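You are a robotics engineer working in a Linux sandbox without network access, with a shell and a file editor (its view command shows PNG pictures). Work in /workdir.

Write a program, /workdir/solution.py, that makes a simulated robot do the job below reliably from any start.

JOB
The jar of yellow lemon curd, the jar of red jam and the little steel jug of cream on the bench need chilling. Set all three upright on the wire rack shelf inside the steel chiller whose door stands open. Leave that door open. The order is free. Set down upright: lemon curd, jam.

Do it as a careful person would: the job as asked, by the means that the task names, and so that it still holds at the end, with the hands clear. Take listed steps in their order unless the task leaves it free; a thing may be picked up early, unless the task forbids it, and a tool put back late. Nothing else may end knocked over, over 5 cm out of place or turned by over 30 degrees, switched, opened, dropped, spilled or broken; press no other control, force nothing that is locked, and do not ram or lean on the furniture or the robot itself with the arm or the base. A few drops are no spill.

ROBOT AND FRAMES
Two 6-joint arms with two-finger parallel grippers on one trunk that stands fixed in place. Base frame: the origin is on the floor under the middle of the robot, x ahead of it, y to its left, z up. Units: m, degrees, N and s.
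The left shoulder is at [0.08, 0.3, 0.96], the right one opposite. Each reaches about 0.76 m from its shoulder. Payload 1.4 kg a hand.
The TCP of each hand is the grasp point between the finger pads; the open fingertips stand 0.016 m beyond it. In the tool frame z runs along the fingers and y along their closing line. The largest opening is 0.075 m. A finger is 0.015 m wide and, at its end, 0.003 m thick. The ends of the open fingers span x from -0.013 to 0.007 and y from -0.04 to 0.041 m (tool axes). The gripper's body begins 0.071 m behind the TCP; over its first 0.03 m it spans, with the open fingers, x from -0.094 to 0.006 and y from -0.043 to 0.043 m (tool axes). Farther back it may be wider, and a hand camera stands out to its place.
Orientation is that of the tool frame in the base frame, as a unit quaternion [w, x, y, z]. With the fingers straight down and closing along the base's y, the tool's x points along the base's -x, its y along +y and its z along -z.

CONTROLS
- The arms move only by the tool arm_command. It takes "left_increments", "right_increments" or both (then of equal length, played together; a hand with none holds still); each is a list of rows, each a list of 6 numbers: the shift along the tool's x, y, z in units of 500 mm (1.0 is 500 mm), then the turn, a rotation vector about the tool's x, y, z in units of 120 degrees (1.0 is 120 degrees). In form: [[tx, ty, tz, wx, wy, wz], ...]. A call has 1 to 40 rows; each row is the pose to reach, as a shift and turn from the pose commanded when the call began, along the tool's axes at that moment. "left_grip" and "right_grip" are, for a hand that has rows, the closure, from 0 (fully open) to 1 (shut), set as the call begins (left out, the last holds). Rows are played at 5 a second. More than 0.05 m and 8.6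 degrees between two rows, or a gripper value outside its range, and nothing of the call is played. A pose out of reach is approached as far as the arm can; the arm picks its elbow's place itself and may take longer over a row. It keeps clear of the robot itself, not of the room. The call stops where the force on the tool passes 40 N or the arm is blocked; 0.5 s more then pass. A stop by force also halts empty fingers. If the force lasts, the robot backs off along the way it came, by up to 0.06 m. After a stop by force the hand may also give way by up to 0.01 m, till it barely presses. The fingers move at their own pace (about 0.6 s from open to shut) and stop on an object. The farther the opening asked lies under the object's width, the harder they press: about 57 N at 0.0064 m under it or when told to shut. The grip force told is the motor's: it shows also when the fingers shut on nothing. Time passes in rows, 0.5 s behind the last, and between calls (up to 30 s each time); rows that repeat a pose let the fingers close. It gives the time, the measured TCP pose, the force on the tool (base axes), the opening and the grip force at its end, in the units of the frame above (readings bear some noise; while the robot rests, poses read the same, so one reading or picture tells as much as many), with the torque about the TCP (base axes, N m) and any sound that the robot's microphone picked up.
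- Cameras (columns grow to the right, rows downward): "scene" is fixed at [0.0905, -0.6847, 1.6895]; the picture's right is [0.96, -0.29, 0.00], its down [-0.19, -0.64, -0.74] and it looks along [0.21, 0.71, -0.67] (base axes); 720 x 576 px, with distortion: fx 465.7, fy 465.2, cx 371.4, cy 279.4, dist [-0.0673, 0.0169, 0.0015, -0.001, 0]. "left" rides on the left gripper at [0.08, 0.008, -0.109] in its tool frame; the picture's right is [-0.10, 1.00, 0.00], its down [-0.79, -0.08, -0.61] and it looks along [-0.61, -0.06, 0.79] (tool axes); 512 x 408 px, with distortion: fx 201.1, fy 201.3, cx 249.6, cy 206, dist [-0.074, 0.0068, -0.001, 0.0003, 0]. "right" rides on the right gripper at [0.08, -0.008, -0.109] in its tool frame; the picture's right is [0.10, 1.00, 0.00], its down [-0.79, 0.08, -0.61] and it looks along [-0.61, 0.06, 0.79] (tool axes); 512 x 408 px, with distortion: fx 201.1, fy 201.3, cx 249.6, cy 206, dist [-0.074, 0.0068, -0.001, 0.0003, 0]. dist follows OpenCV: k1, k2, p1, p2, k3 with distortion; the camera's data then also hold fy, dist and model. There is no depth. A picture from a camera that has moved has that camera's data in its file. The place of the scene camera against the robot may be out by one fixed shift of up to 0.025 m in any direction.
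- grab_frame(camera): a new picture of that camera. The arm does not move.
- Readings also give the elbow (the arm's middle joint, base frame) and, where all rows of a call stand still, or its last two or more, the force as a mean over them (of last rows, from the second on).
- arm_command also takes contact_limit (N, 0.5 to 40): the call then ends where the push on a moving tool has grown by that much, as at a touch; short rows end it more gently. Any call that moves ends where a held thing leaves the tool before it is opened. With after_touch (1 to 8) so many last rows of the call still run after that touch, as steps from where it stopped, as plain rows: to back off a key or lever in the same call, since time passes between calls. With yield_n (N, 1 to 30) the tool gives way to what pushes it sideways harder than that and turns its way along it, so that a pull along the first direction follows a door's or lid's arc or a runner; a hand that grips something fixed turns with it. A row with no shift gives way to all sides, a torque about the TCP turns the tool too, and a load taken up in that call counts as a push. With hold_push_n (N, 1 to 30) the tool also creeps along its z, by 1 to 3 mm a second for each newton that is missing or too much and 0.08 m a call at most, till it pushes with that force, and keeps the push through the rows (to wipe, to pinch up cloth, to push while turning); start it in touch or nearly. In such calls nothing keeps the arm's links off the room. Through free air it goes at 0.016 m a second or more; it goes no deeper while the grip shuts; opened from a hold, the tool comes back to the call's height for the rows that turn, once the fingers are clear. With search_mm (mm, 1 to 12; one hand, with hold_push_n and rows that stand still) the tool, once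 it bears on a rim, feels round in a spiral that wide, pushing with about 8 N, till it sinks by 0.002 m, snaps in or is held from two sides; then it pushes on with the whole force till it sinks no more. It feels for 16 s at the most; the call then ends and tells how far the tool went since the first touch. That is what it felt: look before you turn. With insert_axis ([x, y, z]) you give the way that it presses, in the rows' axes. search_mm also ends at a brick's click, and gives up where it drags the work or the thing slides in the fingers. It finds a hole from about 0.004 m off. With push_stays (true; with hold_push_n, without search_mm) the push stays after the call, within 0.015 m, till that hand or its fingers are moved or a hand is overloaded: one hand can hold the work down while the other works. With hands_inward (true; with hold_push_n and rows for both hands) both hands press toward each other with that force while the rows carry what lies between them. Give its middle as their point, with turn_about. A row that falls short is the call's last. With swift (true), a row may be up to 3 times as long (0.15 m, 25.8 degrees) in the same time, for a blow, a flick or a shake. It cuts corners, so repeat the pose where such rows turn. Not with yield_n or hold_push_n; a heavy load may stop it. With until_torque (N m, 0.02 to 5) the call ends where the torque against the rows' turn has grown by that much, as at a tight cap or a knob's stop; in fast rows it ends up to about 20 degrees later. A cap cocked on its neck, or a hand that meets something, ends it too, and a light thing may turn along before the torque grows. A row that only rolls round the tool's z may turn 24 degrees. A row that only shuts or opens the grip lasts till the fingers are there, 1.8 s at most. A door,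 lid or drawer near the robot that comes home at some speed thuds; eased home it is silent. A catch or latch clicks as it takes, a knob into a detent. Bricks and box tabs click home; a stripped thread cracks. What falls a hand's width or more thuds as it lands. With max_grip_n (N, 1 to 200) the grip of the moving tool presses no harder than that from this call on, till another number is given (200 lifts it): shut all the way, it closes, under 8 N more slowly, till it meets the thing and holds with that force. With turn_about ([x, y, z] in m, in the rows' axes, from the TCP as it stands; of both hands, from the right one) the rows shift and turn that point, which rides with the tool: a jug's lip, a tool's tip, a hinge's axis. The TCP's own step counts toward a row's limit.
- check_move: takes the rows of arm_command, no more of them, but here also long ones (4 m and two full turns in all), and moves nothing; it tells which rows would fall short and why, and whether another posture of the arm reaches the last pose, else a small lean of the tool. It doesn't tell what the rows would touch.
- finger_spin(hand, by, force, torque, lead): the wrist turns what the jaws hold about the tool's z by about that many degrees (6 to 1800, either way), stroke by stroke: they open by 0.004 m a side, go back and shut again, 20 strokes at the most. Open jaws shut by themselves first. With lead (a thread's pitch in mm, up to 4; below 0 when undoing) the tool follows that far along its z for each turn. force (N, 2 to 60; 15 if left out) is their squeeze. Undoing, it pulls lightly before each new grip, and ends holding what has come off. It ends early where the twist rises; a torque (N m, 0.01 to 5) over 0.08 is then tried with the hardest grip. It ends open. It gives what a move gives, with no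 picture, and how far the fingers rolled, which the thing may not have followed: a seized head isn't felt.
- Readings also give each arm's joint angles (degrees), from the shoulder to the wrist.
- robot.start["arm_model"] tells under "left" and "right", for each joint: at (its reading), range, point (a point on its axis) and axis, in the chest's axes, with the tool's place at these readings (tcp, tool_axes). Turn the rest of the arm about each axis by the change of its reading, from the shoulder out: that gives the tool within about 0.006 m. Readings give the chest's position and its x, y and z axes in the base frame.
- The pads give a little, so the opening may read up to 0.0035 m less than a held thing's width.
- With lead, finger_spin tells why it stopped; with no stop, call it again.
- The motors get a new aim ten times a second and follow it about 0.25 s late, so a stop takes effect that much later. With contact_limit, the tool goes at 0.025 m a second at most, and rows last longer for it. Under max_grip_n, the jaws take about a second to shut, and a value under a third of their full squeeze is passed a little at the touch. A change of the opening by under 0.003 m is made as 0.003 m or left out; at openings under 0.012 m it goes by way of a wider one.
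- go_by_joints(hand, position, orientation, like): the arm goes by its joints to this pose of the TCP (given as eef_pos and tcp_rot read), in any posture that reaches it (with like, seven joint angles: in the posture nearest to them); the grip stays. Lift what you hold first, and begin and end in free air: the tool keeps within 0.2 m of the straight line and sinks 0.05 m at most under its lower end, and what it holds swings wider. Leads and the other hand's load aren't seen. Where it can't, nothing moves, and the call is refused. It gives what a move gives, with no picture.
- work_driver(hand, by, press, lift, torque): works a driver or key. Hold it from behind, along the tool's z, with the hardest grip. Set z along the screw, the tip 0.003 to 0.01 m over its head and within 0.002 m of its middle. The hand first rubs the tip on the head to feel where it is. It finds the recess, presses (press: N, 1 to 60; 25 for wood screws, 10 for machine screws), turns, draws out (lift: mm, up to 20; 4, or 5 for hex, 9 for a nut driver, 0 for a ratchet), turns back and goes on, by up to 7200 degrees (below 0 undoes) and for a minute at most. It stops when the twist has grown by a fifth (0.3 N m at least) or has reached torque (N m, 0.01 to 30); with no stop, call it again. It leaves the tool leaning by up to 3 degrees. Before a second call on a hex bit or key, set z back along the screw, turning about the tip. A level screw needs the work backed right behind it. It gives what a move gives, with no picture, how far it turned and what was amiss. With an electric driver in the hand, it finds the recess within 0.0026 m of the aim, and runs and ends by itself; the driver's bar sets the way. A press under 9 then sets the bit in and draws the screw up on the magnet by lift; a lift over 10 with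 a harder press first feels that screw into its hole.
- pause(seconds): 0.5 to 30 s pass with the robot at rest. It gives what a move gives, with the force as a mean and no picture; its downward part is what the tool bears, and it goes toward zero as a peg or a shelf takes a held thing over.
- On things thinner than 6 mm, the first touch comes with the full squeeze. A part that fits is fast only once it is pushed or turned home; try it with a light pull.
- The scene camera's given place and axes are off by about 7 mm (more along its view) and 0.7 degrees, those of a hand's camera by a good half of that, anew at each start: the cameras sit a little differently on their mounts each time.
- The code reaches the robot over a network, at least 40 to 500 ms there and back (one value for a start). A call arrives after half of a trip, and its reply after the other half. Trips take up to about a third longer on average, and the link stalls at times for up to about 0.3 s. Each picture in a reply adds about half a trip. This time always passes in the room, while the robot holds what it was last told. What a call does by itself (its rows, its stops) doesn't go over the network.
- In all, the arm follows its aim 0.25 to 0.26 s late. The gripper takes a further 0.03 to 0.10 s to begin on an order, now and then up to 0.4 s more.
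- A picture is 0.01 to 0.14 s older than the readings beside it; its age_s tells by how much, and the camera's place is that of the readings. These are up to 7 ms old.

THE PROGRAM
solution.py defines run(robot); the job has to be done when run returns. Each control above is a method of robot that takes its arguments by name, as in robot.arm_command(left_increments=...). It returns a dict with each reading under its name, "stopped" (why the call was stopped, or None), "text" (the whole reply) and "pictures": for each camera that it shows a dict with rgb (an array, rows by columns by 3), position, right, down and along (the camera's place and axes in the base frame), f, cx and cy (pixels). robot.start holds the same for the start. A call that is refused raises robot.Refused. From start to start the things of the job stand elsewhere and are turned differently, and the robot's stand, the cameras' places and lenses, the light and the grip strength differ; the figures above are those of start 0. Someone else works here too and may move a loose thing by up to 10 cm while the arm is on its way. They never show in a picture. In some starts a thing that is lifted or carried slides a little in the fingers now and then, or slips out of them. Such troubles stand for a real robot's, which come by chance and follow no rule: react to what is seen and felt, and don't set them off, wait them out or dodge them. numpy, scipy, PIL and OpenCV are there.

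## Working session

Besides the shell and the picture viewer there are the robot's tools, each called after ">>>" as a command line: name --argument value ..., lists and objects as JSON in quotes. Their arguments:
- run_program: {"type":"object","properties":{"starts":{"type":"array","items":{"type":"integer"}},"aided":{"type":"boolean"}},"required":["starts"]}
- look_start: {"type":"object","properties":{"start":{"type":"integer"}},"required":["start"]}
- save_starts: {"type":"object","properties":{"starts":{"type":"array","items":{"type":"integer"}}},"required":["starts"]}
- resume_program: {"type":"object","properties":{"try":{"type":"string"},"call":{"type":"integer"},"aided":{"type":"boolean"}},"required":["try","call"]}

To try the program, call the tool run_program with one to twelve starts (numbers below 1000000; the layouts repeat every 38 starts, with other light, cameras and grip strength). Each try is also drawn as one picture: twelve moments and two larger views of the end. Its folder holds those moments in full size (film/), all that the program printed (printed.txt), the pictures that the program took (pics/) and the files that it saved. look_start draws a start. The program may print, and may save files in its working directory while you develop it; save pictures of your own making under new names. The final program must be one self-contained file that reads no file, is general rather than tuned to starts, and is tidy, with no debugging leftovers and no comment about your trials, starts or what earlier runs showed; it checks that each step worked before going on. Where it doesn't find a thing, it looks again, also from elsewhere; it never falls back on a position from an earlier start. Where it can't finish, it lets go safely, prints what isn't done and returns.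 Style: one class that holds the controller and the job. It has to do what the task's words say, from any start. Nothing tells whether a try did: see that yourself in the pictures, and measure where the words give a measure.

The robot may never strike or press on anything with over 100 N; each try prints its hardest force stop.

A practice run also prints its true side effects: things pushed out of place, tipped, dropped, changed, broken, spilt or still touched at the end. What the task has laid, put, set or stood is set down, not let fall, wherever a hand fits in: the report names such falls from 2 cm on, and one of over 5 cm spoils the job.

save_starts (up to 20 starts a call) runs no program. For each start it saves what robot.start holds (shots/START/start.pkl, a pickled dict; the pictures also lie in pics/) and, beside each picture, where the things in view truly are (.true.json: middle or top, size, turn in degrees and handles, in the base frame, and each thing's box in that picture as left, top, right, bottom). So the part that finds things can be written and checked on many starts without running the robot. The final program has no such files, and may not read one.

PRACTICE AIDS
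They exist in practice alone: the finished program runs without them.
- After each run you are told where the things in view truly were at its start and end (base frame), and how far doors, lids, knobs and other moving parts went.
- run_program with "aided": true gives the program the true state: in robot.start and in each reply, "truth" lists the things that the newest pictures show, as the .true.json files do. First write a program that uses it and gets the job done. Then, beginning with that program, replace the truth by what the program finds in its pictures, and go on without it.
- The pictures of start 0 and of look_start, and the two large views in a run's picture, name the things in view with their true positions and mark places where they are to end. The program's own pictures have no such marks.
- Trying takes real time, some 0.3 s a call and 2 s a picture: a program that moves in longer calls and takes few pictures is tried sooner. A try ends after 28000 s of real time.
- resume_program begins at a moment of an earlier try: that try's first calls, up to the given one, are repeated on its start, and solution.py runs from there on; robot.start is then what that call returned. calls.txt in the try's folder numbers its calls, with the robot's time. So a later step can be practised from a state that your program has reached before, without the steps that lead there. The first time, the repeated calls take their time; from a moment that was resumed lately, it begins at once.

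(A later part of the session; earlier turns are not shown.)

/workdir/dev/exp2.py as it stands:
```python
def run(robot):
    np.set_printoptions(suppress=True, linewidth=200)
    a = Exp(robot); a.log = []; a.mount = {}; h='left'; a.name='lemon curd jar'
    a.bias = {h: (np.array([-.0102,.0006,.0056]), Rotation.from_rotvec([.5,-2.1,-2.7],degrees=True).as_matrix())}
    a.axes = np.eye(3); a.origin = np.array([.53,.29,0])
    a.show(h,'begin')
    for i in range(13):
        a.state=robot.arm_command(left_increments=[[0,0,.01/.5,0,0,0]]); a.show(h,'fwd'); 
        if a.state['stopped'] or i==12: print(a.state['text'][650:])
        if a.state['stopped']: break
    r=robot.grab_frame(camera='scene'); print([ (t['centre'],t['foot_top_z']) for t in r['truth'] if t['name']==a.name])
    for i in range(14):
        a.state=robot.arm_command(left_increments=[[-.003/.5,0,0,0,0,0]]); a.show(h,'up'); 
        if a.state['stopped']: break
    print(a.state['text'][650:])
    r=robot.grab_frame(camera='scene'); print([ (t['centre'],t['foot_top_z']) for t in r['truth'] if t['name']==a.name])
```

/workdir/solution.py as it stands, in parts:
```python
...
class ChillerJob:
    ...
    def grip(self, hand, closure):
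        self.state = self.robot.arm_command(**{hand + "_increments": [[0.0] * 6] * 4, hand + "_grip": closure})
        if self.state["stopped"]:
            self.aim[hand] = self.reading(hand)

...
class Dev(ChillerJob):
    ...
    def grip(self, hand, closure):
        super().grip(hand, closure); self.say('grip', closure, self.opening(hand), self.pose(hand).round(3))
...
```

View /workdir/runs/029_start79/film.png

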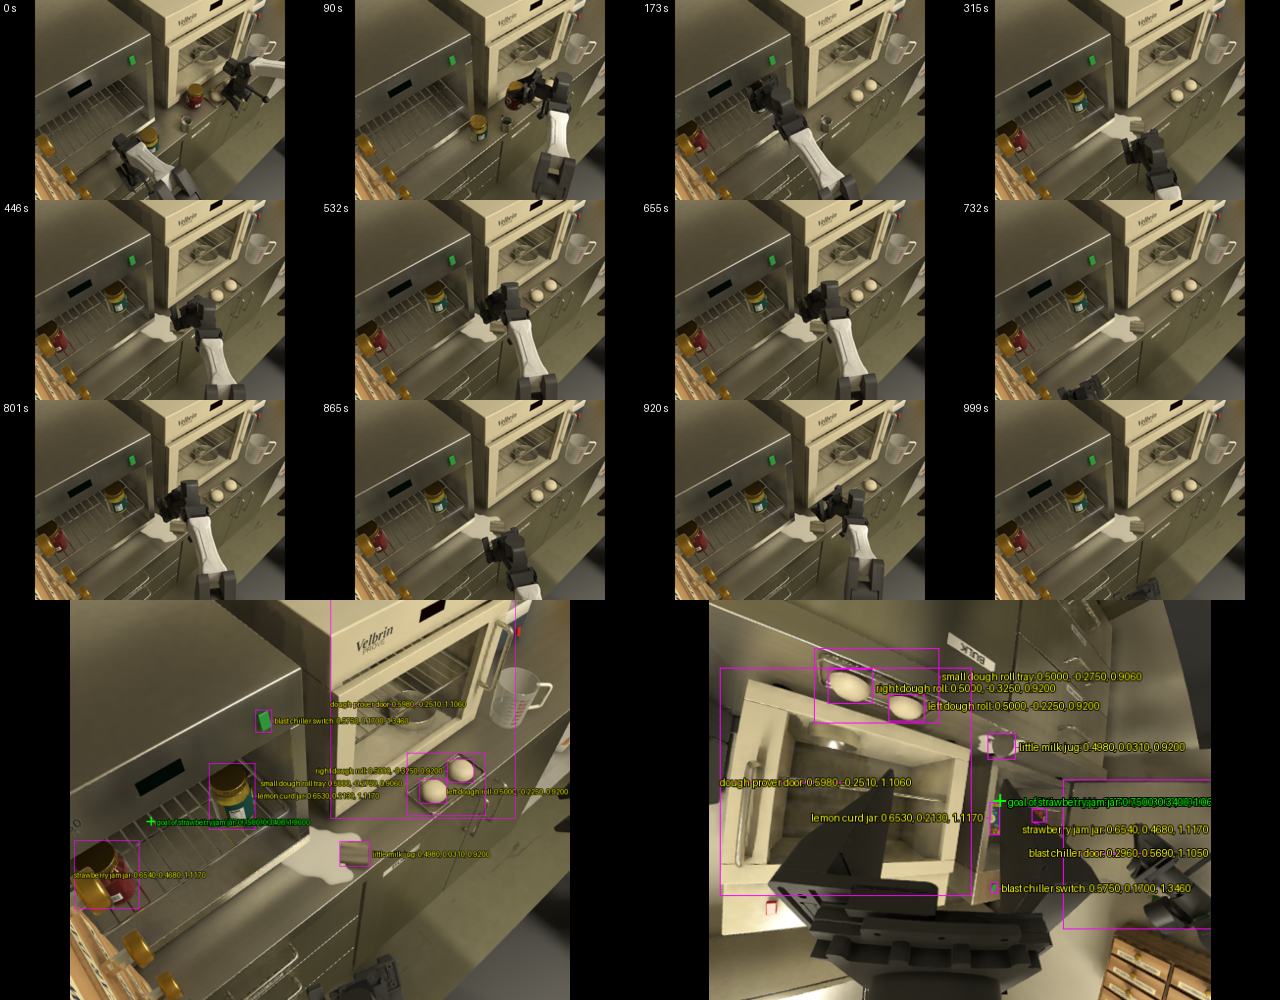

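```bash
cd /workdir && cat dev/calls.py; python dev/calls.py 029_start79 208 224; grep -h "grip 1.0 0.04\|grip 1.0 0.05" runs/02[5-9]*/log.txt; grep -n "left the tool" -r runs/*/printed.txt runs/*/log.txt | cut -c1-170 | sort -u | head -40
```

```text
import sys,pickle,numpy as np
np.set_printoptions(suppress=True,linewidth=200)
log,calls=pickle.load(open(f'/workdir/runs/{sys.argv[1]}/log.pkl','rb'))
a,b=float(sys.argv[2]),float(sys.argv[3])
for t,h,st,goal,pose,lead,w,F,held in calls:
    if a<=t<=b: e=pose-goal; print(f"{t:.1f} {h[0]} {st} goal {goal[:3].round(3)} {goal[3:5].round()} err {(e[:3]*1e3).round()} {e[3:].round(1)} lead {(lead*1e3).round()} w {w} F {np.round(F)}")
208.0 l approach goal [-0.157 -0.336  0.939] [ 0. 11.] err [-0. -1.  1.] [-0.3  0.  -0.3] lead [-1. -3.  2.] w 0.0748 F [-3.  2.  1.]
209.0 l approach goal [-0.145 -0.337  0.939] [ 0. 11.] err [ 0.  1. -0.] [ 0.   0.1 -0. ] lead [-0. -2.  2.] w 0.0748 F [-3.  3.  0.]
211.2 l approach goal [-0.129 -0.336  0.938] [ 0. 11.] err [ 0. -2.  1.] [ 0.  -0.2 -0.2] lead [-1. -3.  2.] w 0.0748 F [-4.  5.  2.]
212.4 l approach goal [-0.112 -0.337  0.939] [ 0. 11.] err [-0.  1. -1.] [ 0.3  0.  -0.1] lead [ 1. -1.  2.] w 0.0748 F [-4.  4.  1.]
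215.0 l pick goal [-0.112 -0.337  0.954] [ 0. 11.] err [ -1.   1. -14.] [-0.2  1.2  1.4] lead [-0. -1.  1.] w 0.0455 F [ 0. -1. -5.]
216.0 l pick goal [-0.112 -0.337  0.954] [ 0. 11.] err [-1.  0. -4.] [-0.   0.6  0.7] lead [-14.  -4.  -1.] w 0.0455 F [ 0. -0. -4.]
217.1 l pick goal [-0.122 -0.337  0.969] [ 0. 11.] err [ 2. -0.  3.] [-0.1 -0.2 -0.1] lead [-18.  -5.  -1.] w 0.0455 F [ 3. -2. -4.]
219.7 l put goal [-0.118 -0.317  0.99 ] [ 3. 12.] err [ -0. -10.   8.] [-0.2 -1.7 -1.5] lead [-14.  -4.  -3.] w 0.0 F [-0.  0.  0.]
222.2 l recover goal [-0.118 -0.328  0.998] [ 3. 10.] err [0. 0. 0.] [0. 0. 0.] lead [0. 0. 0.] w 0.0749 F [ 0. -1.  0.]
223.6 l step_clear goal [-0.141 -0.33   1.015] [-1.  4.] err [ 2.  1. -4.] [0.4 0.4 0.4] lead [ 0. -0. -0.] w 0.0749 F [ 3. -3.  0.]
251 grip 1.0 0.045 [-0.082 -0.36   0.94  17.907 10.964 -0.635]
264 grip 1.0 0.045 [-0.068 -0.093  0.942 30.129 11.116  0.19 ]
251 grip 1.0 0.0491 [-0.07  -0.117  0.936 36.086 11.    -0.206]
250 grip 1.0 0.0477 [-0.098 -0.265  0.938 -0.01  11.001  0.169]
214 grip 1.0 0.0455 [-0.111 -0.336  0.938 -0.077 11.002  0.069]
200 grip 1.0 0.0452 [-0.072 -0.095  0.94  36.046 11.114 -0.134]
199 grip 1.0 0.0456 [ -0.082  -0.118   0.941 -65.871  45.147  -0.03 ]
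273 grip 1.0 0.0479 [-0.058 -0.122  0.939 35.756 17.028 -0.359]
197 grip 1.0 0.0468 [-0.063 -0.235  0.939 35.761 17.024  0.1  ]
295 grip 1.0 0.0492 [ -0.084  -0.186   0.94  -72.     44.78    0.057]
365 grip 1.0 0.0485 [ -0.084  -0.278   0.938 -42.149  17.297   0.118]
182 grip 1.0 0.0458 [-0.069 -0.086  0.942 29.825 10.964 -0.127]
runs/016_start4/printed.txt:14:stopped in row 4 (left hand): the held thing left the tool; the commanded pose is now the measured one
runs/016_start4/printed.txt:3:  TEXT 72.5 stopped in row 4 (left hand): the held thing left the tool; the commanded pose is now the measured one [ -0.088  -0.062   1.297 
runs/016_start7/printed.txt:17:stopped in row 3 (left hand): the held thing left the tool; the commanded pose is now the measured one
runs/016_start7/printed.txt:7:  TEXT 149.2 stopped in row 3 (left hand): the held thing left the tool; the commanded pose is now the measured one [-0.043 -0.123  1.087 -0
runs/016_start8/printed.txt:15:stopped in row 3 (left hand): the held thing left the tool; the commanded pose is now the measured one
runs/016_start8/printed.txt:4:  TEXT 55.7 stopped in row 3 (left hand): the held thing left the tool; the commanded pose is now the measured one [ -0.082  -0.29    1.074 
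runs/016_start9/printed.txt:14:stopped in row 3 (left hand): the held thing left the tool; the commanded pose is now the measured one
runs/016_start9/printed.txt:4:  TEXT 56.1 stopped in row 3 (left hand): the held thing left the tool; the commanded pose is now the measured one [-0.05  -0.208  1.051  0.
runs/022_start1/log.txt:170:528 TEXT put stopped in row 4 (left hand): the held thing left the tool; the comman [-0.073 -0.414  1.111] []
runs/022_start1/log.txt:46:167 TEXT put stopped in row 4 (left hand): the held thing left the tool; the comman [-0.068 -0.462  1.133] []
runs/022_start1/log.txt:70:228 TEXT put stopped in row 5 (left hand): the held thing left the tool; the comman [-0.063 -0.466  1.126] []
runs/022_start1/log.txt:93:274 TEXT pick stopped in row 3 (left hand): the held thing left the tool; the comman [-0.089 -0.356  0.98 ] []
runs/022_start1/printed.txt:11:228 TEXT put stopped in row 5 (left hand): the held thing left the tool; the comman [-0.063 -0.466  1.126] []
runs/022_start1/printed.txt:13:274 TEXT pick stopped in row 3 (left hand): the held thing left the tool; the comman [-0.089 -0.356  0.98 ] []
runs/022_start1/printed.txt:21:528 TEXT put stopped in row 4 (left hand): the held thing left the tool; the comman [-0.073 -0.414  1.111] []
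runs/022_start1/printed.txt:9:167 TEXT put stopped in row 4 (left hand): the held thing left the tool; the comman [-0.068 -0.462  1.133] []
runs/022_start4/log.txt:122:281 TEXT pick stopped in row 4 (left hand): the held thing left the tool; the comman [-0.06   0.122  1.088] []
runs/022_start4/log.txt:99:226 TEXT pick stopped in row 4 (left hand): the held thing left the tool; the comman [-0.062  0.127  1.085] []
runs/022_start4/printed.txt:40:226 TEXT pick stopped in row 4 (left hand): the held thing left the tool; the comman [-0.062  0.127  1.085] []
runs/022_start4/printed.txt:42:281 TEXT pick stopped in row 4 (left hand): the held thing left the tool; the comman [-0.06   0.122  1.088] []
runs/024_start1/printed.txt:1:80 TEXT pick stopped in row 4 (left hand): the held thing left the tool; the comman [-0.043 -0.454  1.089] []
runs/029_start79/log.txt:85:220 TEXT put 4 (left hand): the held thing left the tool;  (-118 -317 990) []
runs/029_start79/printed.txt:5:220 TEXT put 4 (left hand): the held thing left the tool;  (-118 -317 990) []
```

```bash
cd /workdir; ls runs/029_start79; grep -n "^ *2[0-2][0-9]\|21[0-9]\.\|22[0-9]\." runs/029_start79/calls.txt | head -30 | cut -c1-200
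```

```text
calls.txt
film
film.png
log.pkl
log.txt
pics
printed.txt
solution.py
194:194 211.2 s arm_command
195:195 212.4 s arm_command
196:196 214.0 s arm_command
197:197 215.0 s arm_command
198:198 216.0 s arm_command
199:199 217.1 s arm_command
200:200 219.7 s arm_command
201:201 221.5 s arm_command
202:202 222.2 s arm_command
203:203 223.6 s arm_command
204:204 224.8 s arm_command
205:205 225.8 s arm_command
206:206 226.8 s arm_command
207:207 226.8 s grab_frame
208:208 227.3 s grab_frame
209:209 227.6 s grab_frame
210:210 239.9 s arm_command
211:211 241.3 s arm_command
212:212 242.7 s arm_command
213:213 242.8 s grab_frame
214:214 243.1 s grab_frame
215:215 243.6 s grab_frame
216:216 251.3 s arm_command
217:217 252.8 s arm_command
218:218 253.9 s arm_command
219:219 255.1 s arm_command
220:220 256.1 s arm_command
221:221 257.2 s arm_command
222:222 258.6 s arm_command
223:223 259.5 s arm_command
```

```bash
cd /workdir && cat > /tmp/exp.py <<'E'
import numpy as np
from scipy.spatial.transform import Rotation
CLOSURE, FORCE = %s, %s
def run(robot):
    s=robot.start; R=Rotation.from_quat(np.roll(s['left_tcp_rot'],-1)).as_matrix()
    def show(r,tag):
        t=[x for x in robot.grab_frame(camera='left')['truth'] if 'milk' in x['name']] if tag=='end' else None
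        print(tag,round(r['time_s'],1),r['left_eef_pos'],r['left_gripper_width'],r['left_grip_force'],r['stopped'],[l for l in r['text'].split('\n') if l.startswith('heard')],t and (t[0]['centre'],t[0]['tilt']))
    def move(d,n,**k):
        rows=[list(np.r_[np.array(d)@R*(i+1)/n/0.5,0,0,0]) for i in range(n)]
        r=robot.arm_command(left_increments=rows,**k); show(r,'move'); return r
    move([0,0,0],4,left_grip=CLOSURE,**({'max_grip_n':FORCE} if FORCE else {}))
    for d,n in (([0,0,.015],2),([0,0,.014],2),([-.01,0,.019],2),([0,.02,.02],4),([0,.03,.02],4),([0,.03,.02],4),([0,.03,.02],4)):
        r=move(d,n)
        if r['stopped'] or r['left_gripper_width']<0.03: break
    show(robot.pause(seconds=1),'end')
E
cp /tmp/exp.py /tmp/exp_t.py; sed 's/%s, %s/1.0, None/' /tmp/exp_t.py > solution.py
```

```text
(no output)
```

>>> resume_program --try "029_start79" --call 195 --aided true

```text
start 79: the program ran to its end; ended at 220 s after 7 calls; force stops 0; side effects: little jug tipped; spilled 38 ml or g; something was spilt; picture: runs/030_start79/film.png
truly, at the start (base frame, m): little milk jug middle [0.483, 0.0, 0.93], turned -17.0 degrees; blast chiller shelf top [0.75, 0.34, 1.06], turned 90.0 degrees; lemon curd jar middle [0.502, 0.183, 0.957], turned -21.0 degrees; strawberry jam jar middle [0.543, -0.113, 0.957], turned 164.0 degrees; small dough roll tray middle [0.5, -0.275, 0.906], turned -90.0 degrees; right dough roll middle [0.5, -0.325, 0.92], turned 90.0 degrees; left dough roll middle [0.5, -0.225, 0.92], turned 90.0 degrees; spare lids drawer middle [0.624, 0.33, 0.711], slid to 0.0 (shut 0.0, open 0.42); dough prover door middle [0.598, -0.251, 1.106], turned to 0.0 degrees (shut 0.0, open 100.0); prover water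 dish middle [0.69, -0.34, 0.968], turned 90.0 degrees; water jug middle [0.536, -0.597, 0.965], turned -130.0 degrees; bulk cupboard left door middle [0.478, -0.208, 0.501], turned to 0.0 degrees (shut 0.0, open 100.0)
truly, at the end (base frame, m): little milk jug middle [0.525, 0.02, 0.92], turned -69.0 degrees; blast chiller shelf top [0.75, 0.34, 1.06], turned 90.0 degrees; lemon curd jar middle [0.653, 0.213, 1.117], turned -20.0 degrees; strawberry jam jar middle [0.654, 0.468, 1.117], turned 163.0 degrees; left dough roll middle [0.5, -0.225, 0.92], turned 90.0 degrees; small dough roll tray middle [0.5, -0.275, 0.906], turned -90.0 degrees; dough prover door middle [0.598, -0.251, 1.106], turned to 0.0 degrees (shut 0.0, open 100.0); right dough roll middle [0.5, -0.325, 0.92], turned 90.0 degrees; blast chiller switch middle [0.575, 0.17, 1.346], turned to 0.0 degrees (shut 0.0, open 24.0); prover water dish middle [0.69, -0.34, 0.968], turned 90.0 degrees
truly, parts that move: spare lids drawer slides from 0 (shut) to 420 (open) mm: 0 at the start, 0 to 0 on the way, 0 at the end; dough prover door turns from 0 (shut) to 100 (open) degrees: 0 at the start, 0 to 0 on the way, 0 at the end; bulk cupboard left door turns from 0 (shut) to 100 (open) degrees: 0 at the start, 0 to 0 on the way, 0 at the end; blast chiller switch turns from 0 (shut) to 24 (open) degrees: 0 at the start, 0 to 0 on the way, 0 at the end; dough prover switch turns from 0 (shut) to 24 (open) degrees: 0 at the start, 0 to 0 on the way, 0 at the end; mint leaves drawer slides from 0 (shut) to 115 (open) mm: 0 at the start, 0 to 0 on the way, 0 at the end; silver pearls drawer slides from 0 (shut) to 115 (open) mm: 0 at the start, 0 to 0 on the way, 0 at the end
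move 214.0 [0.468, 0.0004, 0.9433] 0.0455 54.1 None [] None
move 215.0 [0.4668, 0.0003, 0.9448] 0.0455 54.5 None [] None
move 215.9 [0.4659, 0.0024, 0.955] 0.0455 54.7 None [] None
move 216.9 [0.4582, 0.0029, 0.9743] 0.0455 54.6 None [] None
move 218.7 [0.4604, 0.0148, 1.0093] 0.0 42.3 stopped in row 4 (left hand): the held thing left the tool; the commanded pose is now the measured one [] None
end 220.2 [0.4603, 0.0148, 1.0093] 0.0 41.9 None [] ([0.525, 0.02, 0.92], 95)
```

```bash
cd /workdir && sed 's/%s, %s/1.0, 12/' /tmp/exp_t.py > solution.py
```

```text
(no output)
```

>>> resume_program --try "029_start79" --call 195 --aided true

```text
start 79: the program ran to its end; ended at 226 s after 10 calls; force stops 0; side effects: little jug is still touched; picture: runs/031_start79/film.png
truly, at the start (base frame, m): little milk jug middle [0.483, 0.0, 0.93], turned -17.0 degrees; blast chiller shelf top [0.75, 0.34, 1.06], turned 90.0 degrees; lemon curd jar middle [0.502, 0.183, 0.957], turned -21.0 degrees; strawberry jam jar middle [0.543, -0.113, 0.957], turned 164.0 degrees; small dough roll tray middle [0.5, -0.275, 0.906], turned -90.0 degrees; right dough roll middle [0.5, -0.325, 0.92], turned 90.0 degrees; left dough roll middle [0.5, -0.225, 0.92], turned 90.0 degrees; spare lids drawer middle [0.624, 0.33, 0.711], slid to 0.0 (shut 0.0, open 0.42); dough prover door middle [0.598, -0.251, 1.106], turned to 0.0 degrees (shut 0.0, open 100.0); prover water dish middle [0.69, -0.34, 0.968], turned 90.0 degrees; water jug middle [0.536, -0.597, 0.965], turned -130.0 degrees; bulk cupboard left door middle [0.478, -0.208, 0.501], turned to 0.0 degrees (shut 0.0, open 100.0)
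truly, at the end (base frame, m): little milk jug middle [0.474, 0.106, 1.049], turned -18.0 degrees; blast chiller shelf top [0.75, 0.34, 1.06], turned 90.0 degrees; lemon curd jar middle [0.653, 0.213, 1.117], turned -20.0 degrees; strawberry jam jar middle [0.654, 0.468, 1.117], turned 163.0 degrees; blast chiller switch middle [0.575, 0.17, 1.346], turned to 0.0 degrees (shut 0.0, open 24.0); left dough roll middle [0.5, -0.225, 0.92], turned 90.0 degrees; right dough roll middle [0.5, -0.325, 0.92], turned 90.0 degrees; small dough roll tray middle [0.5, -0.275, 0.906], turned -90.0 degrees; dough prover door middle [0.598, -0.251, 1.106], turned to 0.0 degrees (shut 0.0, open 100.0); spare lids drawer middle [0.624, 0.33, 0.711], slid to 0.0 (shut 0.0, open 0.42)
truly, parts that move: spare lids drawer slides from 0 (shut) to 420 (open) mm: 0 at the start, 0 to 0 on the way, 0 at the end; dough prover door turns from 0 (shut) to 100 (open) degrees: 0 at the start, 0 to 0 on the way, 0 at the end; bulk cupboard left door turns from 0 (shut) to 100 (open) degrees: 0 at the start, 0 to 0 on the way, 0 at the end; blast chiller switch turns from 0 (shut) to 24 (open) degrees: 0 at the start, 0 to 0 on the way, 0 at the end
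move 215.6 [0.4681, 0.0003, 0.9435] 0.047 9.8 None [] None
move 216.6 [0.4669, 0.0013, 0.945] 0.0469 9.7 None [] None
move 217.5 [0.4667, 0.0023, 0.9556] 0.0469 9.8 None [] None
move 218.5 [0.4581, 0.0028, 0.9747] 0.0469 9.8 None [] None
move 219.9 [0.4581, 0.0174, 1.0018] 0.0469 9.7 None [] None
move 221.3 [0.4584, 0.047, 1.0228] 0.0469 9.5 None [] None
move 222.7 [0.4602, 0.0772, 1.0436] 0.0469 10.1 None [] None
move 224.1 [0.4598, 0.1076, 1.063] 0.0469 9.7 None [] None
end 225.7 [0.46, 0.108, 1.0628] 0.0469 9.9 None [] ([0.474, 0.106, 1.049], 1)
```

```bash
cd /workdir && sed 's/%s, %s/1.0, None/; s/    move(\[0,0,0\],4,left_grip/    robot.pause(seconds=1.5); move([0,0,0],4,left_grip/' /tmp/exp_t.py > solution.py
```

```text
(no output)
```

>>> resume_program --try "029_start79" --call 195 --aided true

```text
start 79: the program ran to its end; ended at 226 s after 11 calls; force stops 0; side effects: little jug is still touched; picture: runs/032_start79/film.png
truly, at the start (base frame, m): little milk jug middle [0.483, 0.0, 0.93], turned -17.0 degrees; blast chiller shelf top [0.75, 0.34, 1.06], turned 90.0 degrees; lemon curd jar middle [0.502, 0.183, 0.957], turned -21.0 degrees; strawberry jam jar middle [0.543, -0.113, 0.957], turned 164.0 degrees; small dough roll tray middle [0.5, -0.275, 0.906], turned -90.0 degrees; right dough roll middle [0.5, -0.325, 0.92], turned 90.0 degrees; left dough roll middle [0.5, -0.225, 0.92], turned 90.0 degrees; spare lids drawer middle [0.624, 0.33, 0.711], slid to 0.0 (shut 0.0, open 0.42); dough prover door middle [0.598, -0.251, 1.106], turned to 0.0 degrees (shut 0.0, open 100.0); prover water dish middle [0.69, -0.34, 0.968], turned 90.0 degrees; water jug middle [0.536, -0.597, 0.965], turned -130.0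 degrees; bulk cupboard left door middle [0.478, -0.208, 0.501], turned to 0.0 degrees (shut 0.0, open 100.0)
truly, at the end (base frame, m): little milk jug middle [0.473, 0.106, 1.049], turned -22.0 degrees; blast chiller shelf top [0.75, 0.34, 1.06], turned 90.0 degrees; lemon curd jar middle [0.653, 0.213, 1.117], turned -20.0 degrees; strawberry jam jar middle [0.654, 0.468, 1.117], turned 163.0 degrees; blast chiller switch middle [0.575, 0.17, 1.346], turned to 0.0 degrees (shut 0.0, open 24.0); left dough roll middle [0.5, -0.225, 0.92], turned 90.0 degrees; right dough roll middle [0.5, -0.325, 0.92], turned 90.0 degrees; small dough roll tray middle [0.5, -0.275, 0.906], turned -90.0 degrees; dough prover door middle [0.598, -0.251, 1.106], turned to 0.0 degrees (shut 0.0, open 100.0); spare lids drawer middle [0.624, 0.33, 0.711], slid to 0.0 (shut 0.0, open 0.42)
truly, parts that move: spare lids drawer slides from 0 (shut) to 420 (open) mm: 0 at the start, 0 to 0 on the way, 0 at the end; dough prover door turns from 0 (shut) to 100 (open) degrees: 0 at the start, 0 to 0 on the way, 0 at the end; bulk cupboard left door turns from 0 (shut) to 100 (open) degrees: 0 at the start, 0 to 0 on the way, 0 at the end; blast chiller switch turns from 0 (shut) to 24 (open) degrees: 0 at the start, 0 to 0 on the way, 0 at the end
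move 216.1 [0.4677, 0.0005, 0.9431] 0.0454 54.9 None [] None
move 217.0 [0.4668, 0.0006, 0.9446] 0.0454 55.1 None [] None
move 218.0 [0.4652, 0.0021, 0.9555] 0.0454 55.1 None [] None
move 219.0 [0.4581, 0.0023, 0.9749] 0.0454 55.0 None [] None
move 220.4 [0.4586, 0.0176, 1.0012] 0.0454 54.8 None [] None
move 221.8 [0.4586, 0.0469, 1.0227] 0.0454 55.4 None [] None
move 223.2 [0.4603, 0.0773, 1.0443] 0.0454 54.9 None [] None
move 224.5 [0.4601, 0.1079, 1.063] 0.0454 54.8 None [] None
end 226.1 [0.4601, 0.108, 1.0629] 0.0454 54.9 None [] ([0.473, 0.106, 1.049], 1)
```

```bash
cd /workdir && sed 's/%s, %s/1.0, 25/' /tmp/exp_t.py > solution.py
```

```text
(no output)
```

>>> resume_program --try "029_start79" --call 195 --aided true

```text
start 79: the program ran to its end; ended at 224 s after 8 calls; force stops 0; side effects: little jug tipped; spilled 38 ml or g; something was spilt; picture: runs/033_start79/film.png
truly, at the start (base frame, m): little milk jug middle [0.483, 0.0, 0.93], turned -17.0 degrees; blast chiller shelf top [0.75, 0.34, 1.06], turned 90.0 degrees; lemon curd jar middle [0.502, 0.183, 0.957], turned -21.0 degrees; strawberry jam jar middle [0.543, -0.113, 0.957], turned 164.0 degrees; small dough roll tray middle [0.5, -0.275, 0.906], turned -90.0 degrees; right dough roll middle [0.5, -0.325, 0.92], turned 90.0 degrees; left dough roll middle [0.5, -0.225, 0.92], turned 90.0 degrees; spare lids drawer middle [0.624, 0.33, 0.711], slid to 0.0 (shut 0.0, open 0.42); dough prover door middle [0.598, -0.251, 1.106], turned to 0.0 degrees (shut 0.0, open 100.0); prover water dish middle [0.69, -0.34, 0.968], turned 90.0 degrees; water jug middle [0.536, -0.597, 0.965], turned -130.0 degrees; bulk cupboard left door middle [0.478, -0.208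, 0.501], turned to 0.0 degrees (shut 0.0, open 100.0)
truly, at the end (base frame, m): little milk jug middle [0.544, 0.187, 0.92], turned 74.0 degrees; blast chiller shelf top [0.75, 0.34, 1.06], turned 90.0 degrees; lemon curd jar middle [0.653, 0.213, 1.117], turned -20.0 degrees; strawberry jam jar middle [0.654, 0.468, 1.117], turned 163.0 degrees; left dough roll middle [0.5, -0.225, 0.92], turned 90.0 degrees; right dough roll middle [0.5, -0.325, 0.92], turned 90.0 degrees; small dough roll tray middle [0.5, -0.275, 0.906], turned -90.0 degrees; dough prover door middle [0.598, -0.251, 1.106], turned to 0.0 degrees (shut 0.0, open 100.0); blast chiller switch middle [0.575, 0.17, 1.346], turned to 0.0 degrees (shut 0.0, open 24.0)
truly, parts that move: spare lids drawer slides from 0 (shut) to 420 (open) mm: 0 at the start, 0 to 0 on the way, 0 at the end; dough prover door turns from 0 (shut) to 100 (open) degrees: 0 at the start, 0 to 0 on the way, 0 at the end; bulk cupboard left door turns from 0 (shut) to 100 (open) degrees: 0 at the start, 0 to 0 on the way, 0 at the end; blast chiller switch turns from 0 (shut) to 24 (open) degrees: 0 at the start, 0 to 0 on the way, 0 at the end
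move 215.2 [0.468, 0.0002, 0.9435] 0.0465 20.1 None [] None
move 216.7 [0.4672, 0.001, 0.9448] 0.0459 24.4 None [] None
move 217.6 [0.4659, 0.0023, 0.955] 0.0459 24.6 None [] None
move 218.6 [0.4583, 0.0024, 0.9741] 0.0459 24.6 None [] None
move 220.0 [0.4579, 0.0175, 1.0011] 0.0459 24.5 None [] None
move 222.7 [0.4597, 0.0471, 1.0287] 0.0134 0.1 stopped in row 4 (left hand): the held thing left the tool; the commanded pose is now the measured one [] None
end 224.3 [0.4593, 0.0467, 1.0288] 0.0 42.7 None [] ([0.544, 0.187, 0.92], 95)
```

View /workdir/runs/033_start79/film.png

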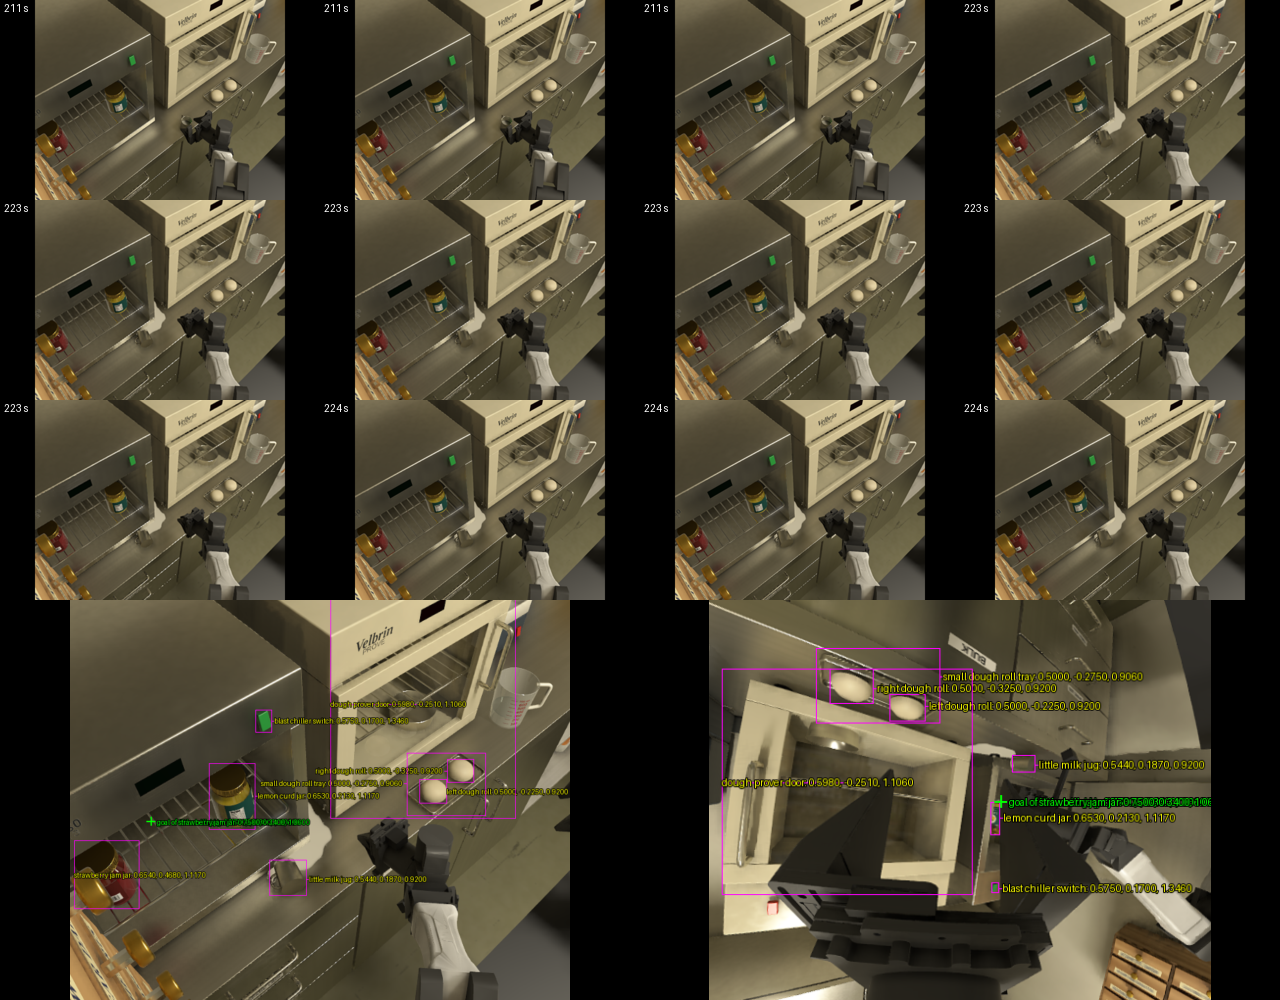

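```bash
cd /workdir && ls runs/033_start79/film runs/030_start79/film; grep -l "dropped" runs/*/printed.txt | head
```

```text
runs/030_start79/film:
00_0s.png
01_17s.png
02_42s.png
03_66s.png
04_83s.png
05_93s.png
06_110s.png
07_123s.png
08_145s.png
09_171s.png
10_192s.png
11_220s.png

runs/033_start79/film:
00_211s.png
01_211s.png
02_211s.png
03_223s.png
04_223s.png
05_223s.png
06_223s.png
07_223s.png
08_223s.png
09_224s.png
10_224s.png
11_224s.png
```

```bash
cd /workdir && cat > /tmp/exp_t.py <<'E'
import numpy as np
from scipy.spatial.transform import Rotation
CLOSURE, FORCE, WAIT, DEEPER = PARAMS
def run(robot):
    s=robot.start; R=Rotation.from_quat(np.roll(s['left_tcp_rot'],-1)).as_matrix()
    def jug():
        t=[x for x in robot.grab_frame(camera='scene')['truth']+robot.grab_frame(camera='left')['truth'] if 'milk' in x['name']]
        return t and (t[0]['centre'],t[0]['tilt'],t[0]['yaw'])
    def move(d,n,**k):
        rows=[list(np.r_[np.array(d)@R*(i+1)/n/0.5,0,0,0]) for i in range(n)]
        return robot.arm_command(left_increments=rows,**k)
    robot.pause(seconds=WAIT)
    if DEEPER: move([DEEPER,0,0],3)
    r=move([0,0,0],4,left_grip=CLOSURE,**({'max_grip_n':FORCE} if FORCE else {})); print(r['left_gripper_width'],r['left_grip_force'],jug())
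    plan=[([0,0,.03],3),([0.03,0,.02],3)]+[([0,0,.02],4)]*3+[([0,0,-.02],4)]*3
    for k,(d,n) in enumerate(plan+plan[2:]*12):
        t=r['time_s']; r=move(d,n)
        if r['stopped'] or r['left_gripper_width']<0.03: break
    print(k,round(r['time_s'],1),round(r['time_s']-t,1),r['left_eef_pos'],r['left_gripper_width'],r['left_grip_force'],(r['stopped'] or '')[:60],[l for l in r['text'].split('\n') if l.startswith('heard')])
    robot.pause(seconds=1); print(jug())
E
sed 's/PARAMS/1.0, 8, 0.5, 0/' /tmp/exp_t.py > solution.py
```

```text
(no output)
```

>>> resume_program --try "029_start79" --call 195 --aided true

```text
start 79: the program ran to its end; ended at 222 s after 9 calls; force stops 0; side effects: none; picture: runs/034_start79/film.png
truly, at the start (base frame, m): little milk jug middle [0.483, 0.0, 0.93], turned -17.0 degrees; blast chiller shelf top [0.75, 0.34, 1.06], turned 90.0 degrees; lemon curd jar middle [0.502, 0.183, 0.957], turned -21.0 degrees; strawberry jam jar middle [0.543, -0.113, 0.957], turned 164.0 degrees; small dough roll tray middle [0.5, -0.275, 0.906], turned -90.0 degrees; right dough roll middle [0.5, -0.325, 0.92], turned 90.0 degrees; left dough roll middle [0.5, -0.225, 0.92], turned 90.0 degrees; spare lids drawer middle [0.624, 0.33, 0.711], slid to 0.0 (shut 0.0, open 0.42); dough prover door middle [0.598, -0.251, 1.106], turned to 0.0 degrees (shut 0.0, open 100.0); prover water dish middle [0.69, -0.34, 0.968], turned 90.0 degrees; water jug middle [0.536, -0.597, 0.965], turned -130.0 degrees; bulk cupboard left door middle [0.478, -0.208, 0.501], turned to 0.0 degrees (shut 0.0, open 100.0)
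truly, at the end (base frame, m): little milk jug middle [0.489, 0.0, 0.93], turned -27.0 degrees; blast chiller shelf top [0.75, 0.34, 1.06], turned 90.0 degrees; lemon curd jar middle [0.653, 0.213, 1.117], turned -20.0 degrees; strawberry jam jar middle [0.654, 0.468, 1.117], turned 163.0 degrees; left dough roll middle [0.5, -0.225, 0.92], turned 90.0 degrees; small dough roll tray middle [0.5, -0.275, 0.906], turned -90.0 degrees; dough prover door middle [0.598, -0.251, 1.106], turned to 0.0 degrees (shut 0.0, open 100.0); right dough roll middle [0.5, -0.325, 0.92], turned 90.0 degrees; prover water dish middle [0.69, -0.34, 0.968], turned 90.0 degrees; blast chiller switch middle [0.575, 0.17, 1.346], turned to 0.0 degrees (shut 0.0, open 24.0); spare lids drawer middle [0.624, 0.33, 0.711], slid to 0.0 (shut 0.0, open 0.42)
truly, parts that move: spare lids drawer slides from 0 (shut) to 420 (open) mm: 0 at the start, 0 to 0 on the way, 0 at the end; dough prover door turns from 0 (shut) to 100 (open) degrees: 0 at the start, 0 to 0 on the way, 0 at the end; bulk cupboard left door turns from 0 (shut) to 100 (open) degrees: 0 at the start, 0 to 0 on the way, 0 at the end; blast chiller switch turns from 0 (shut) to 24 (open) degrees: 0 at the start, 0 to 0 on the way, 0 at the end
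0.0468 6.3 ([0.483, 0.0, 0.93], 0, -18.0)
1 220.4 2.1 [0.4976, -0.0004, 0.9937] 0.0277 0.1 stopped in row 3 (left hand): the held thing left the tool;  []
([0.489, 0.0, 0.93], 0, -27.0)
```

```bash
cd /workdir && cat > /tmp/exp_t.py <<'E'
import numpy as np
from scipy.spatial.transform import Rotation
CLOSURE, FORCE, WAIT, DEEPER = PARAMS
class X:
    def __init__(s,robot):
        s.robot=robot; s.r=robot.start; s.aim=s.read(); s.R=s.aim[1]
    def read(s): return np.array(s.r['left_eef_pos']),Rotation.from_quat(np.roll(s.r['left_tcp_rot'],-1)).as_matrix()
    def go(s,p,step=.01,**k):
        (q,Q),(a,A)=s.read(),s.aim; d=p-q; rv=Rotation.from_matrix(Q.T@s.R).as_rotvec(degrees=True)
        n=int(np.linalg.norm(d)/step)+1 if not k else 4
        s.r=s.robot.arm_command(left_increments=[list(np.r_[d@A/.5,rv/120]*(i+1)/n) for i in range(n)],**k)
        s.aim=s.read() if s.r['stopped'] else (a+d,A@Rotation.from_rotvec(rv,degrees=True).as_matrix())
        return s.r['stopped']
    def jug(s):
        t=[x for x in s.robot.grab_frame(camera='left')['truth'] if 'milk' in x['name']] or [x for x in s.robot.grab_frame(camera='scene')['truth'] if 'milk' in x['name']]
        t=t[0]; a=np.radians(t['yaw']); return np.array(t['centre'])-.0095*np.array([np.cos(a),np.sin(a),0]),t['tilt'],t['yaw']
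def run(robot):
    np.set_printoptions(precision=3,suppress=True)
    x=X(robot); robot.pause(seconds=WAIT); off=x.read()[0]-x.jug()[0]+[DEEPER,0,0]; home=x.read()[0]+[.04,0,0]; rng=np.random.default_rng(int(WAIT*10))
    for trial in range(8):
        c,tilt,yaw=x.jug(); p=c+off
        if trial:
            x.go(x.read()[0],left_grip=0); x.go(np.r_[p[0]-.06,x.read()[0][1:]]); x.go(p-[.06,0,0]); x.go(p-[.05,0,0]); x.go(p-[.03,0,0])
        x.go(p); x.go(p)
        x.go(x.read()[0],left_grip=CLOSURE,**({'max_grip_n':FORCE} if FORCE else {})); t0=x.r['time_s']; w,f=x.r['left_gripper_width'],x.r['left_grip_force']
        way=[p+[0,0,.02]]+[home+[0,0,z] for z in [.05,.08,.11,.14,.17]+[.17,.14]*6+[.11,.08]*8+[.05,.03]*8]
        for q in way:
            before=x.read()[0]
            if x.go(q) or x.r['left_gripper_width']<.035: break
        else: print('no slip in',x.r['time_s']-t0); return
        at=x.read()[0]; t=x.r['time_s']; robot.pause(seconds=.7); c,tilt,yaw2=x.jug()
        print(f'w {w} f {f} slip after {t-t0:.1f}s height {(before[2]-p[2])*1e3:.0f}-{(at[2]-p[2])*1e3:.0f} moved',((c+off-at)[:2]*1e3).round(),'tilt',tilt,'yaw',yaw,yaw2)
        if tilt>20: return
E
sed 's/PARAMS/1.0, 10, 0.8, 0.005/' /tmp/exp_t.py > solution.py
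```

```text
(no output)
```

>>> resume_program --try "029_start79" --call 195 --aided true

```text
start 79: the program ran to its end; ended at 290 s after 69 calls; force stops 0; side effects: little jug is still touched; picture: runs/035_start79/film.png
truly, at the start (base frame, m): little milk jug middle [0.483, 0.0, 0.93], turned -17.0 degrees; blast chiller shelf top [0.75, 0.34, 1.06], turned 90.0 degrees; lemon curd jar middle [0.502, 0.183, 0.957], turned -21.0 degrees; strawberry jam jar middle [0.543, -0.113, 0.957], turned 164.0 degrees; small dough roll tray middle [0.5, -0.275, 0.906], turned -90.0 degrees; right dough roll middle [0.5, -0.325, 0.92], turned 90.0 degrees; left dough roll middle [0.5, -0.225, 0.92], turned 90.0 degrees; spare lids drawer middle [0.624, 0.33, 0.711], slid to 0.0 (shut 0.0, open 0.42); dough prover door middle [0.598, -0.251, 1.106], turned to 0.0 degrees (shut 0.0, open 100.0); prover water dish middle [0.69, -0.34, 0.968], turned 90.0 degrees; water jug middle [0.536, -0.597, 0.965], turned -130.0 degrees; bulk cupboard left door middle [0.478, -0.208, 0.501], turned to 0.0 degrees (shut 0.0, open 100.0)
truly, at the end (base frame, m): little milk jug middle [0.518, -0.001, 0.97], turned -22.0 degrees; blast chiller shelf top [0.75, 0.34, 1.06], turned 90.0 degrees; lemon curd jar middle [0.653, 0.213, 1.117], turned -20.0 degrees; strawberry jam jar middle [0.654, 0.468, 1.117], turned 163.0 degrees; left dough roll middle [0.5, -0.225, 0.92], turned 90.0 degrees; small dough roll tray middle [0.5, -0.275, 0.906], turned -90.0 degrees; dough prover door middle [0.598, -0.251, 1.106], turned to 0.0 degrees (shut 0.0, open 100.0); right dough roll middle [0.5, -0.325, 0.92], turned 90.0 degrees; prover water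 dish middle [0.69, -0.34, 0.968], turned 90.0 degrees; blast chiller switch middle [0.575, 0.17, 1.346], turned to 0.0 degrees (shut 0.0, open 24.0); spare lids drawer middle [0.624, 0.33, 0.711], slid to 0.0 (shut 0.0, open 0.42)
truly, parts that move: spare lids drawer slides from 0 (shut) to 420 (open) mm: 0 at the start, 0 to 0 on the way, 0 at the end; dough prover door turns from 0 (shut) to 100 (open) degrees: 0 at the start, 0 to 0 on the way, 0 at the end; bulk cupboard left door turns from 0 (shut) to 100 (open) degrees: 0 at the start, 0 to 0 on the way, 0 at the end; blast chiller switch turns from 0 (shut) to 24 (open) degrees: 0 at the start, 0 to 0 on the way, 0 at the end
w 0.054 f 0.1 slip after 3.4s height 2-55 moved [-22.   2.] tilt 0 yaw -17.0 -22.0
no slip in 54.39999999999998
```

```bash
cd /workdir && python - <<'E'
s=open('/tmp/exp_t.py').read()
s=s.replace("x.go(x.read()[0],left_grip=CLOSURE,**({'max_grip_n':FORCE} if FORCE else {}));","x.grip(CLOSURE);")
s=s.replace("x.go(x.read()[0],left_grip=0);","x.grip(0);")
s=s.replace("    def jug(s):","    def grip(s,c): s.r=s.robot.arm_command(left_increments=[[0]*6]*5,left_grip=c,**({'max_grip_n':FORCE} if FORCE else {}))\n    def jug(s):")
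s=s.replace("[.05,.08,.11,.14,.17]+[.17,.14]*6+[.11,.08]*8+[.05,.03]*8]","[.05,.08,.11,.14,.17,.17,.14,.1,.06,.03,.01,0,-.002]]")
s=s.replace("else: print('no slip in',x.r['time_s']-t0); return","else: print('no slip',w,f); continue").replace('range(8)','range(14)')
open('/tmp/exp_t.py','w').write(s)
E
sed 's/PARAMS/1.0, 10, 0.8, 0.005/' /tmp/exp_t.py > solution.py
```

```text
(no output)
```

>>> resume_program --try "029_start79" --call 195 --aided true

```text
start 79: the program ran to its end; ended at 381 s after 129 calls; force stops 0; side effects: little jug tipped; spilled 38 ml or g; little jug was dropped, not set down; something was spilt; picture: runs/036_start79/film.png
truly, at the start (base frame, m): little milk jug middle [0.483, 0.0, 0.93], turned -17.0 degrees; blast chiller shelf top [0.75, 0.34, 1.06], turned 90.0 degrees; lemon curd jar middle [0.502, 0.183, 0.957], turned -21.0 degrees; strawberry jam jar middle [0.543, -0.113, 0.957], turned 164.0 degrees; small dough roll tray middle [0.5, -0.275, 0.906], turned -90.0 degrees; right dough roll middle [0.5, -0.325, 0.92], turned 90.0 degrees; left dough roll middle [0.5, -0.225, 0.92], turned 90.0 degrees; spare lids drawer middle [0.624, 0.33, 0.711], slid to 0.0 (shut 0.0, open 0.42); dough prover door middle [0.598, -0.251, 1.106], turned to 0.0 degrees (shut 0.0, open 100.0); prover water dish middle [0.69, -0.34, 0.968], turned 90.0 degrees; water jug middle [0.536, -0.597, 0.965], turned -130.0 degrees; bulk cupboard left door middle [0.478, -0.208, 0.501], turned to 0.0 degrees (shut 0.0, open 100.0)
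truly, at the end (base frame, m): little milk jug middle [0.536, -0.021, 0.92], turned -118.0 degrees; blast chiller shelf top [0.75, 0.34, 1.06], turned 90.0 degrees; lemon curd jar middle [0.653, 0.213, 1.117], turned -20.0 degrees; strawberry jam jar middle [0.654, 0.468, 1.117], turned 163.0 degrees; dough prover door middle [0.598, -0.251, 1.106], turned to -0.0 degrees (shut 0.0, open 100.0); blast chiller switch middle [0.575, 0.17, 1.346], turned to 0.0 degrees (shut 0.0, open 24.0); left dough roll middle [0.5, -0.225, 0.92], turned 90.0 degrees; right dough roll middle [0.5, -0.325, 0.92], turned 90.0 degrees; small dough roll tray middle [0.5, -0.275, 0.906], turned -90.0 degrees; prover water dish middle [0.69, -0.34, 0.968], turned 90.0 degrees
truly, parts that move: spare lids drawer slides from 0 (shut) to 420 (open) mm: 0 at the start, 0 to 0 on the way, 0 at the end; dough prover door turns from 0 (shut) to 100 (open) degrees: 0 at the start, 0 to 0 on the way, -0 at the end; bulk cupboard left door turns from 0 (shut) to 100 (open) degrees: 0 at the start, 0 to 0 on the way, 0 at the end; blast chiller switch turns from 0 (shut) to 24 (open) degrees: 0 at the start, 0 to 0 on the way, 0 at the end
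no slip 0.0466 8.2
no slip 0.0466 11.5
no slip 0.0461 6.6
no slip 0.0456 11.5
no slip 0.0461 7.3
w 0.0463 f 6.6 slip after 9.3s height 140-180 moved [ 30. -14.] tilt 95 yaw -21.0 -118.0
```

```bash
cd /workdir && sed -i 's/\[.05,.08,.11,.14,.17,.17,.14,.1,.06,.03,.01,0,-.002\]/[.06,.08,.1,.08,.06,.03,.01,0,-.002]/; s/range(14)/range(24)/; s/else: print(.no slip.,w,f); continue/else: print(".",end=""); continue/' /tmp/exp_t.py && sed 's/PARAMS/1.0, 10, 1.3, 0.005/' /tmp/exp_t.py > solution.py
```

```text
(no output)
```

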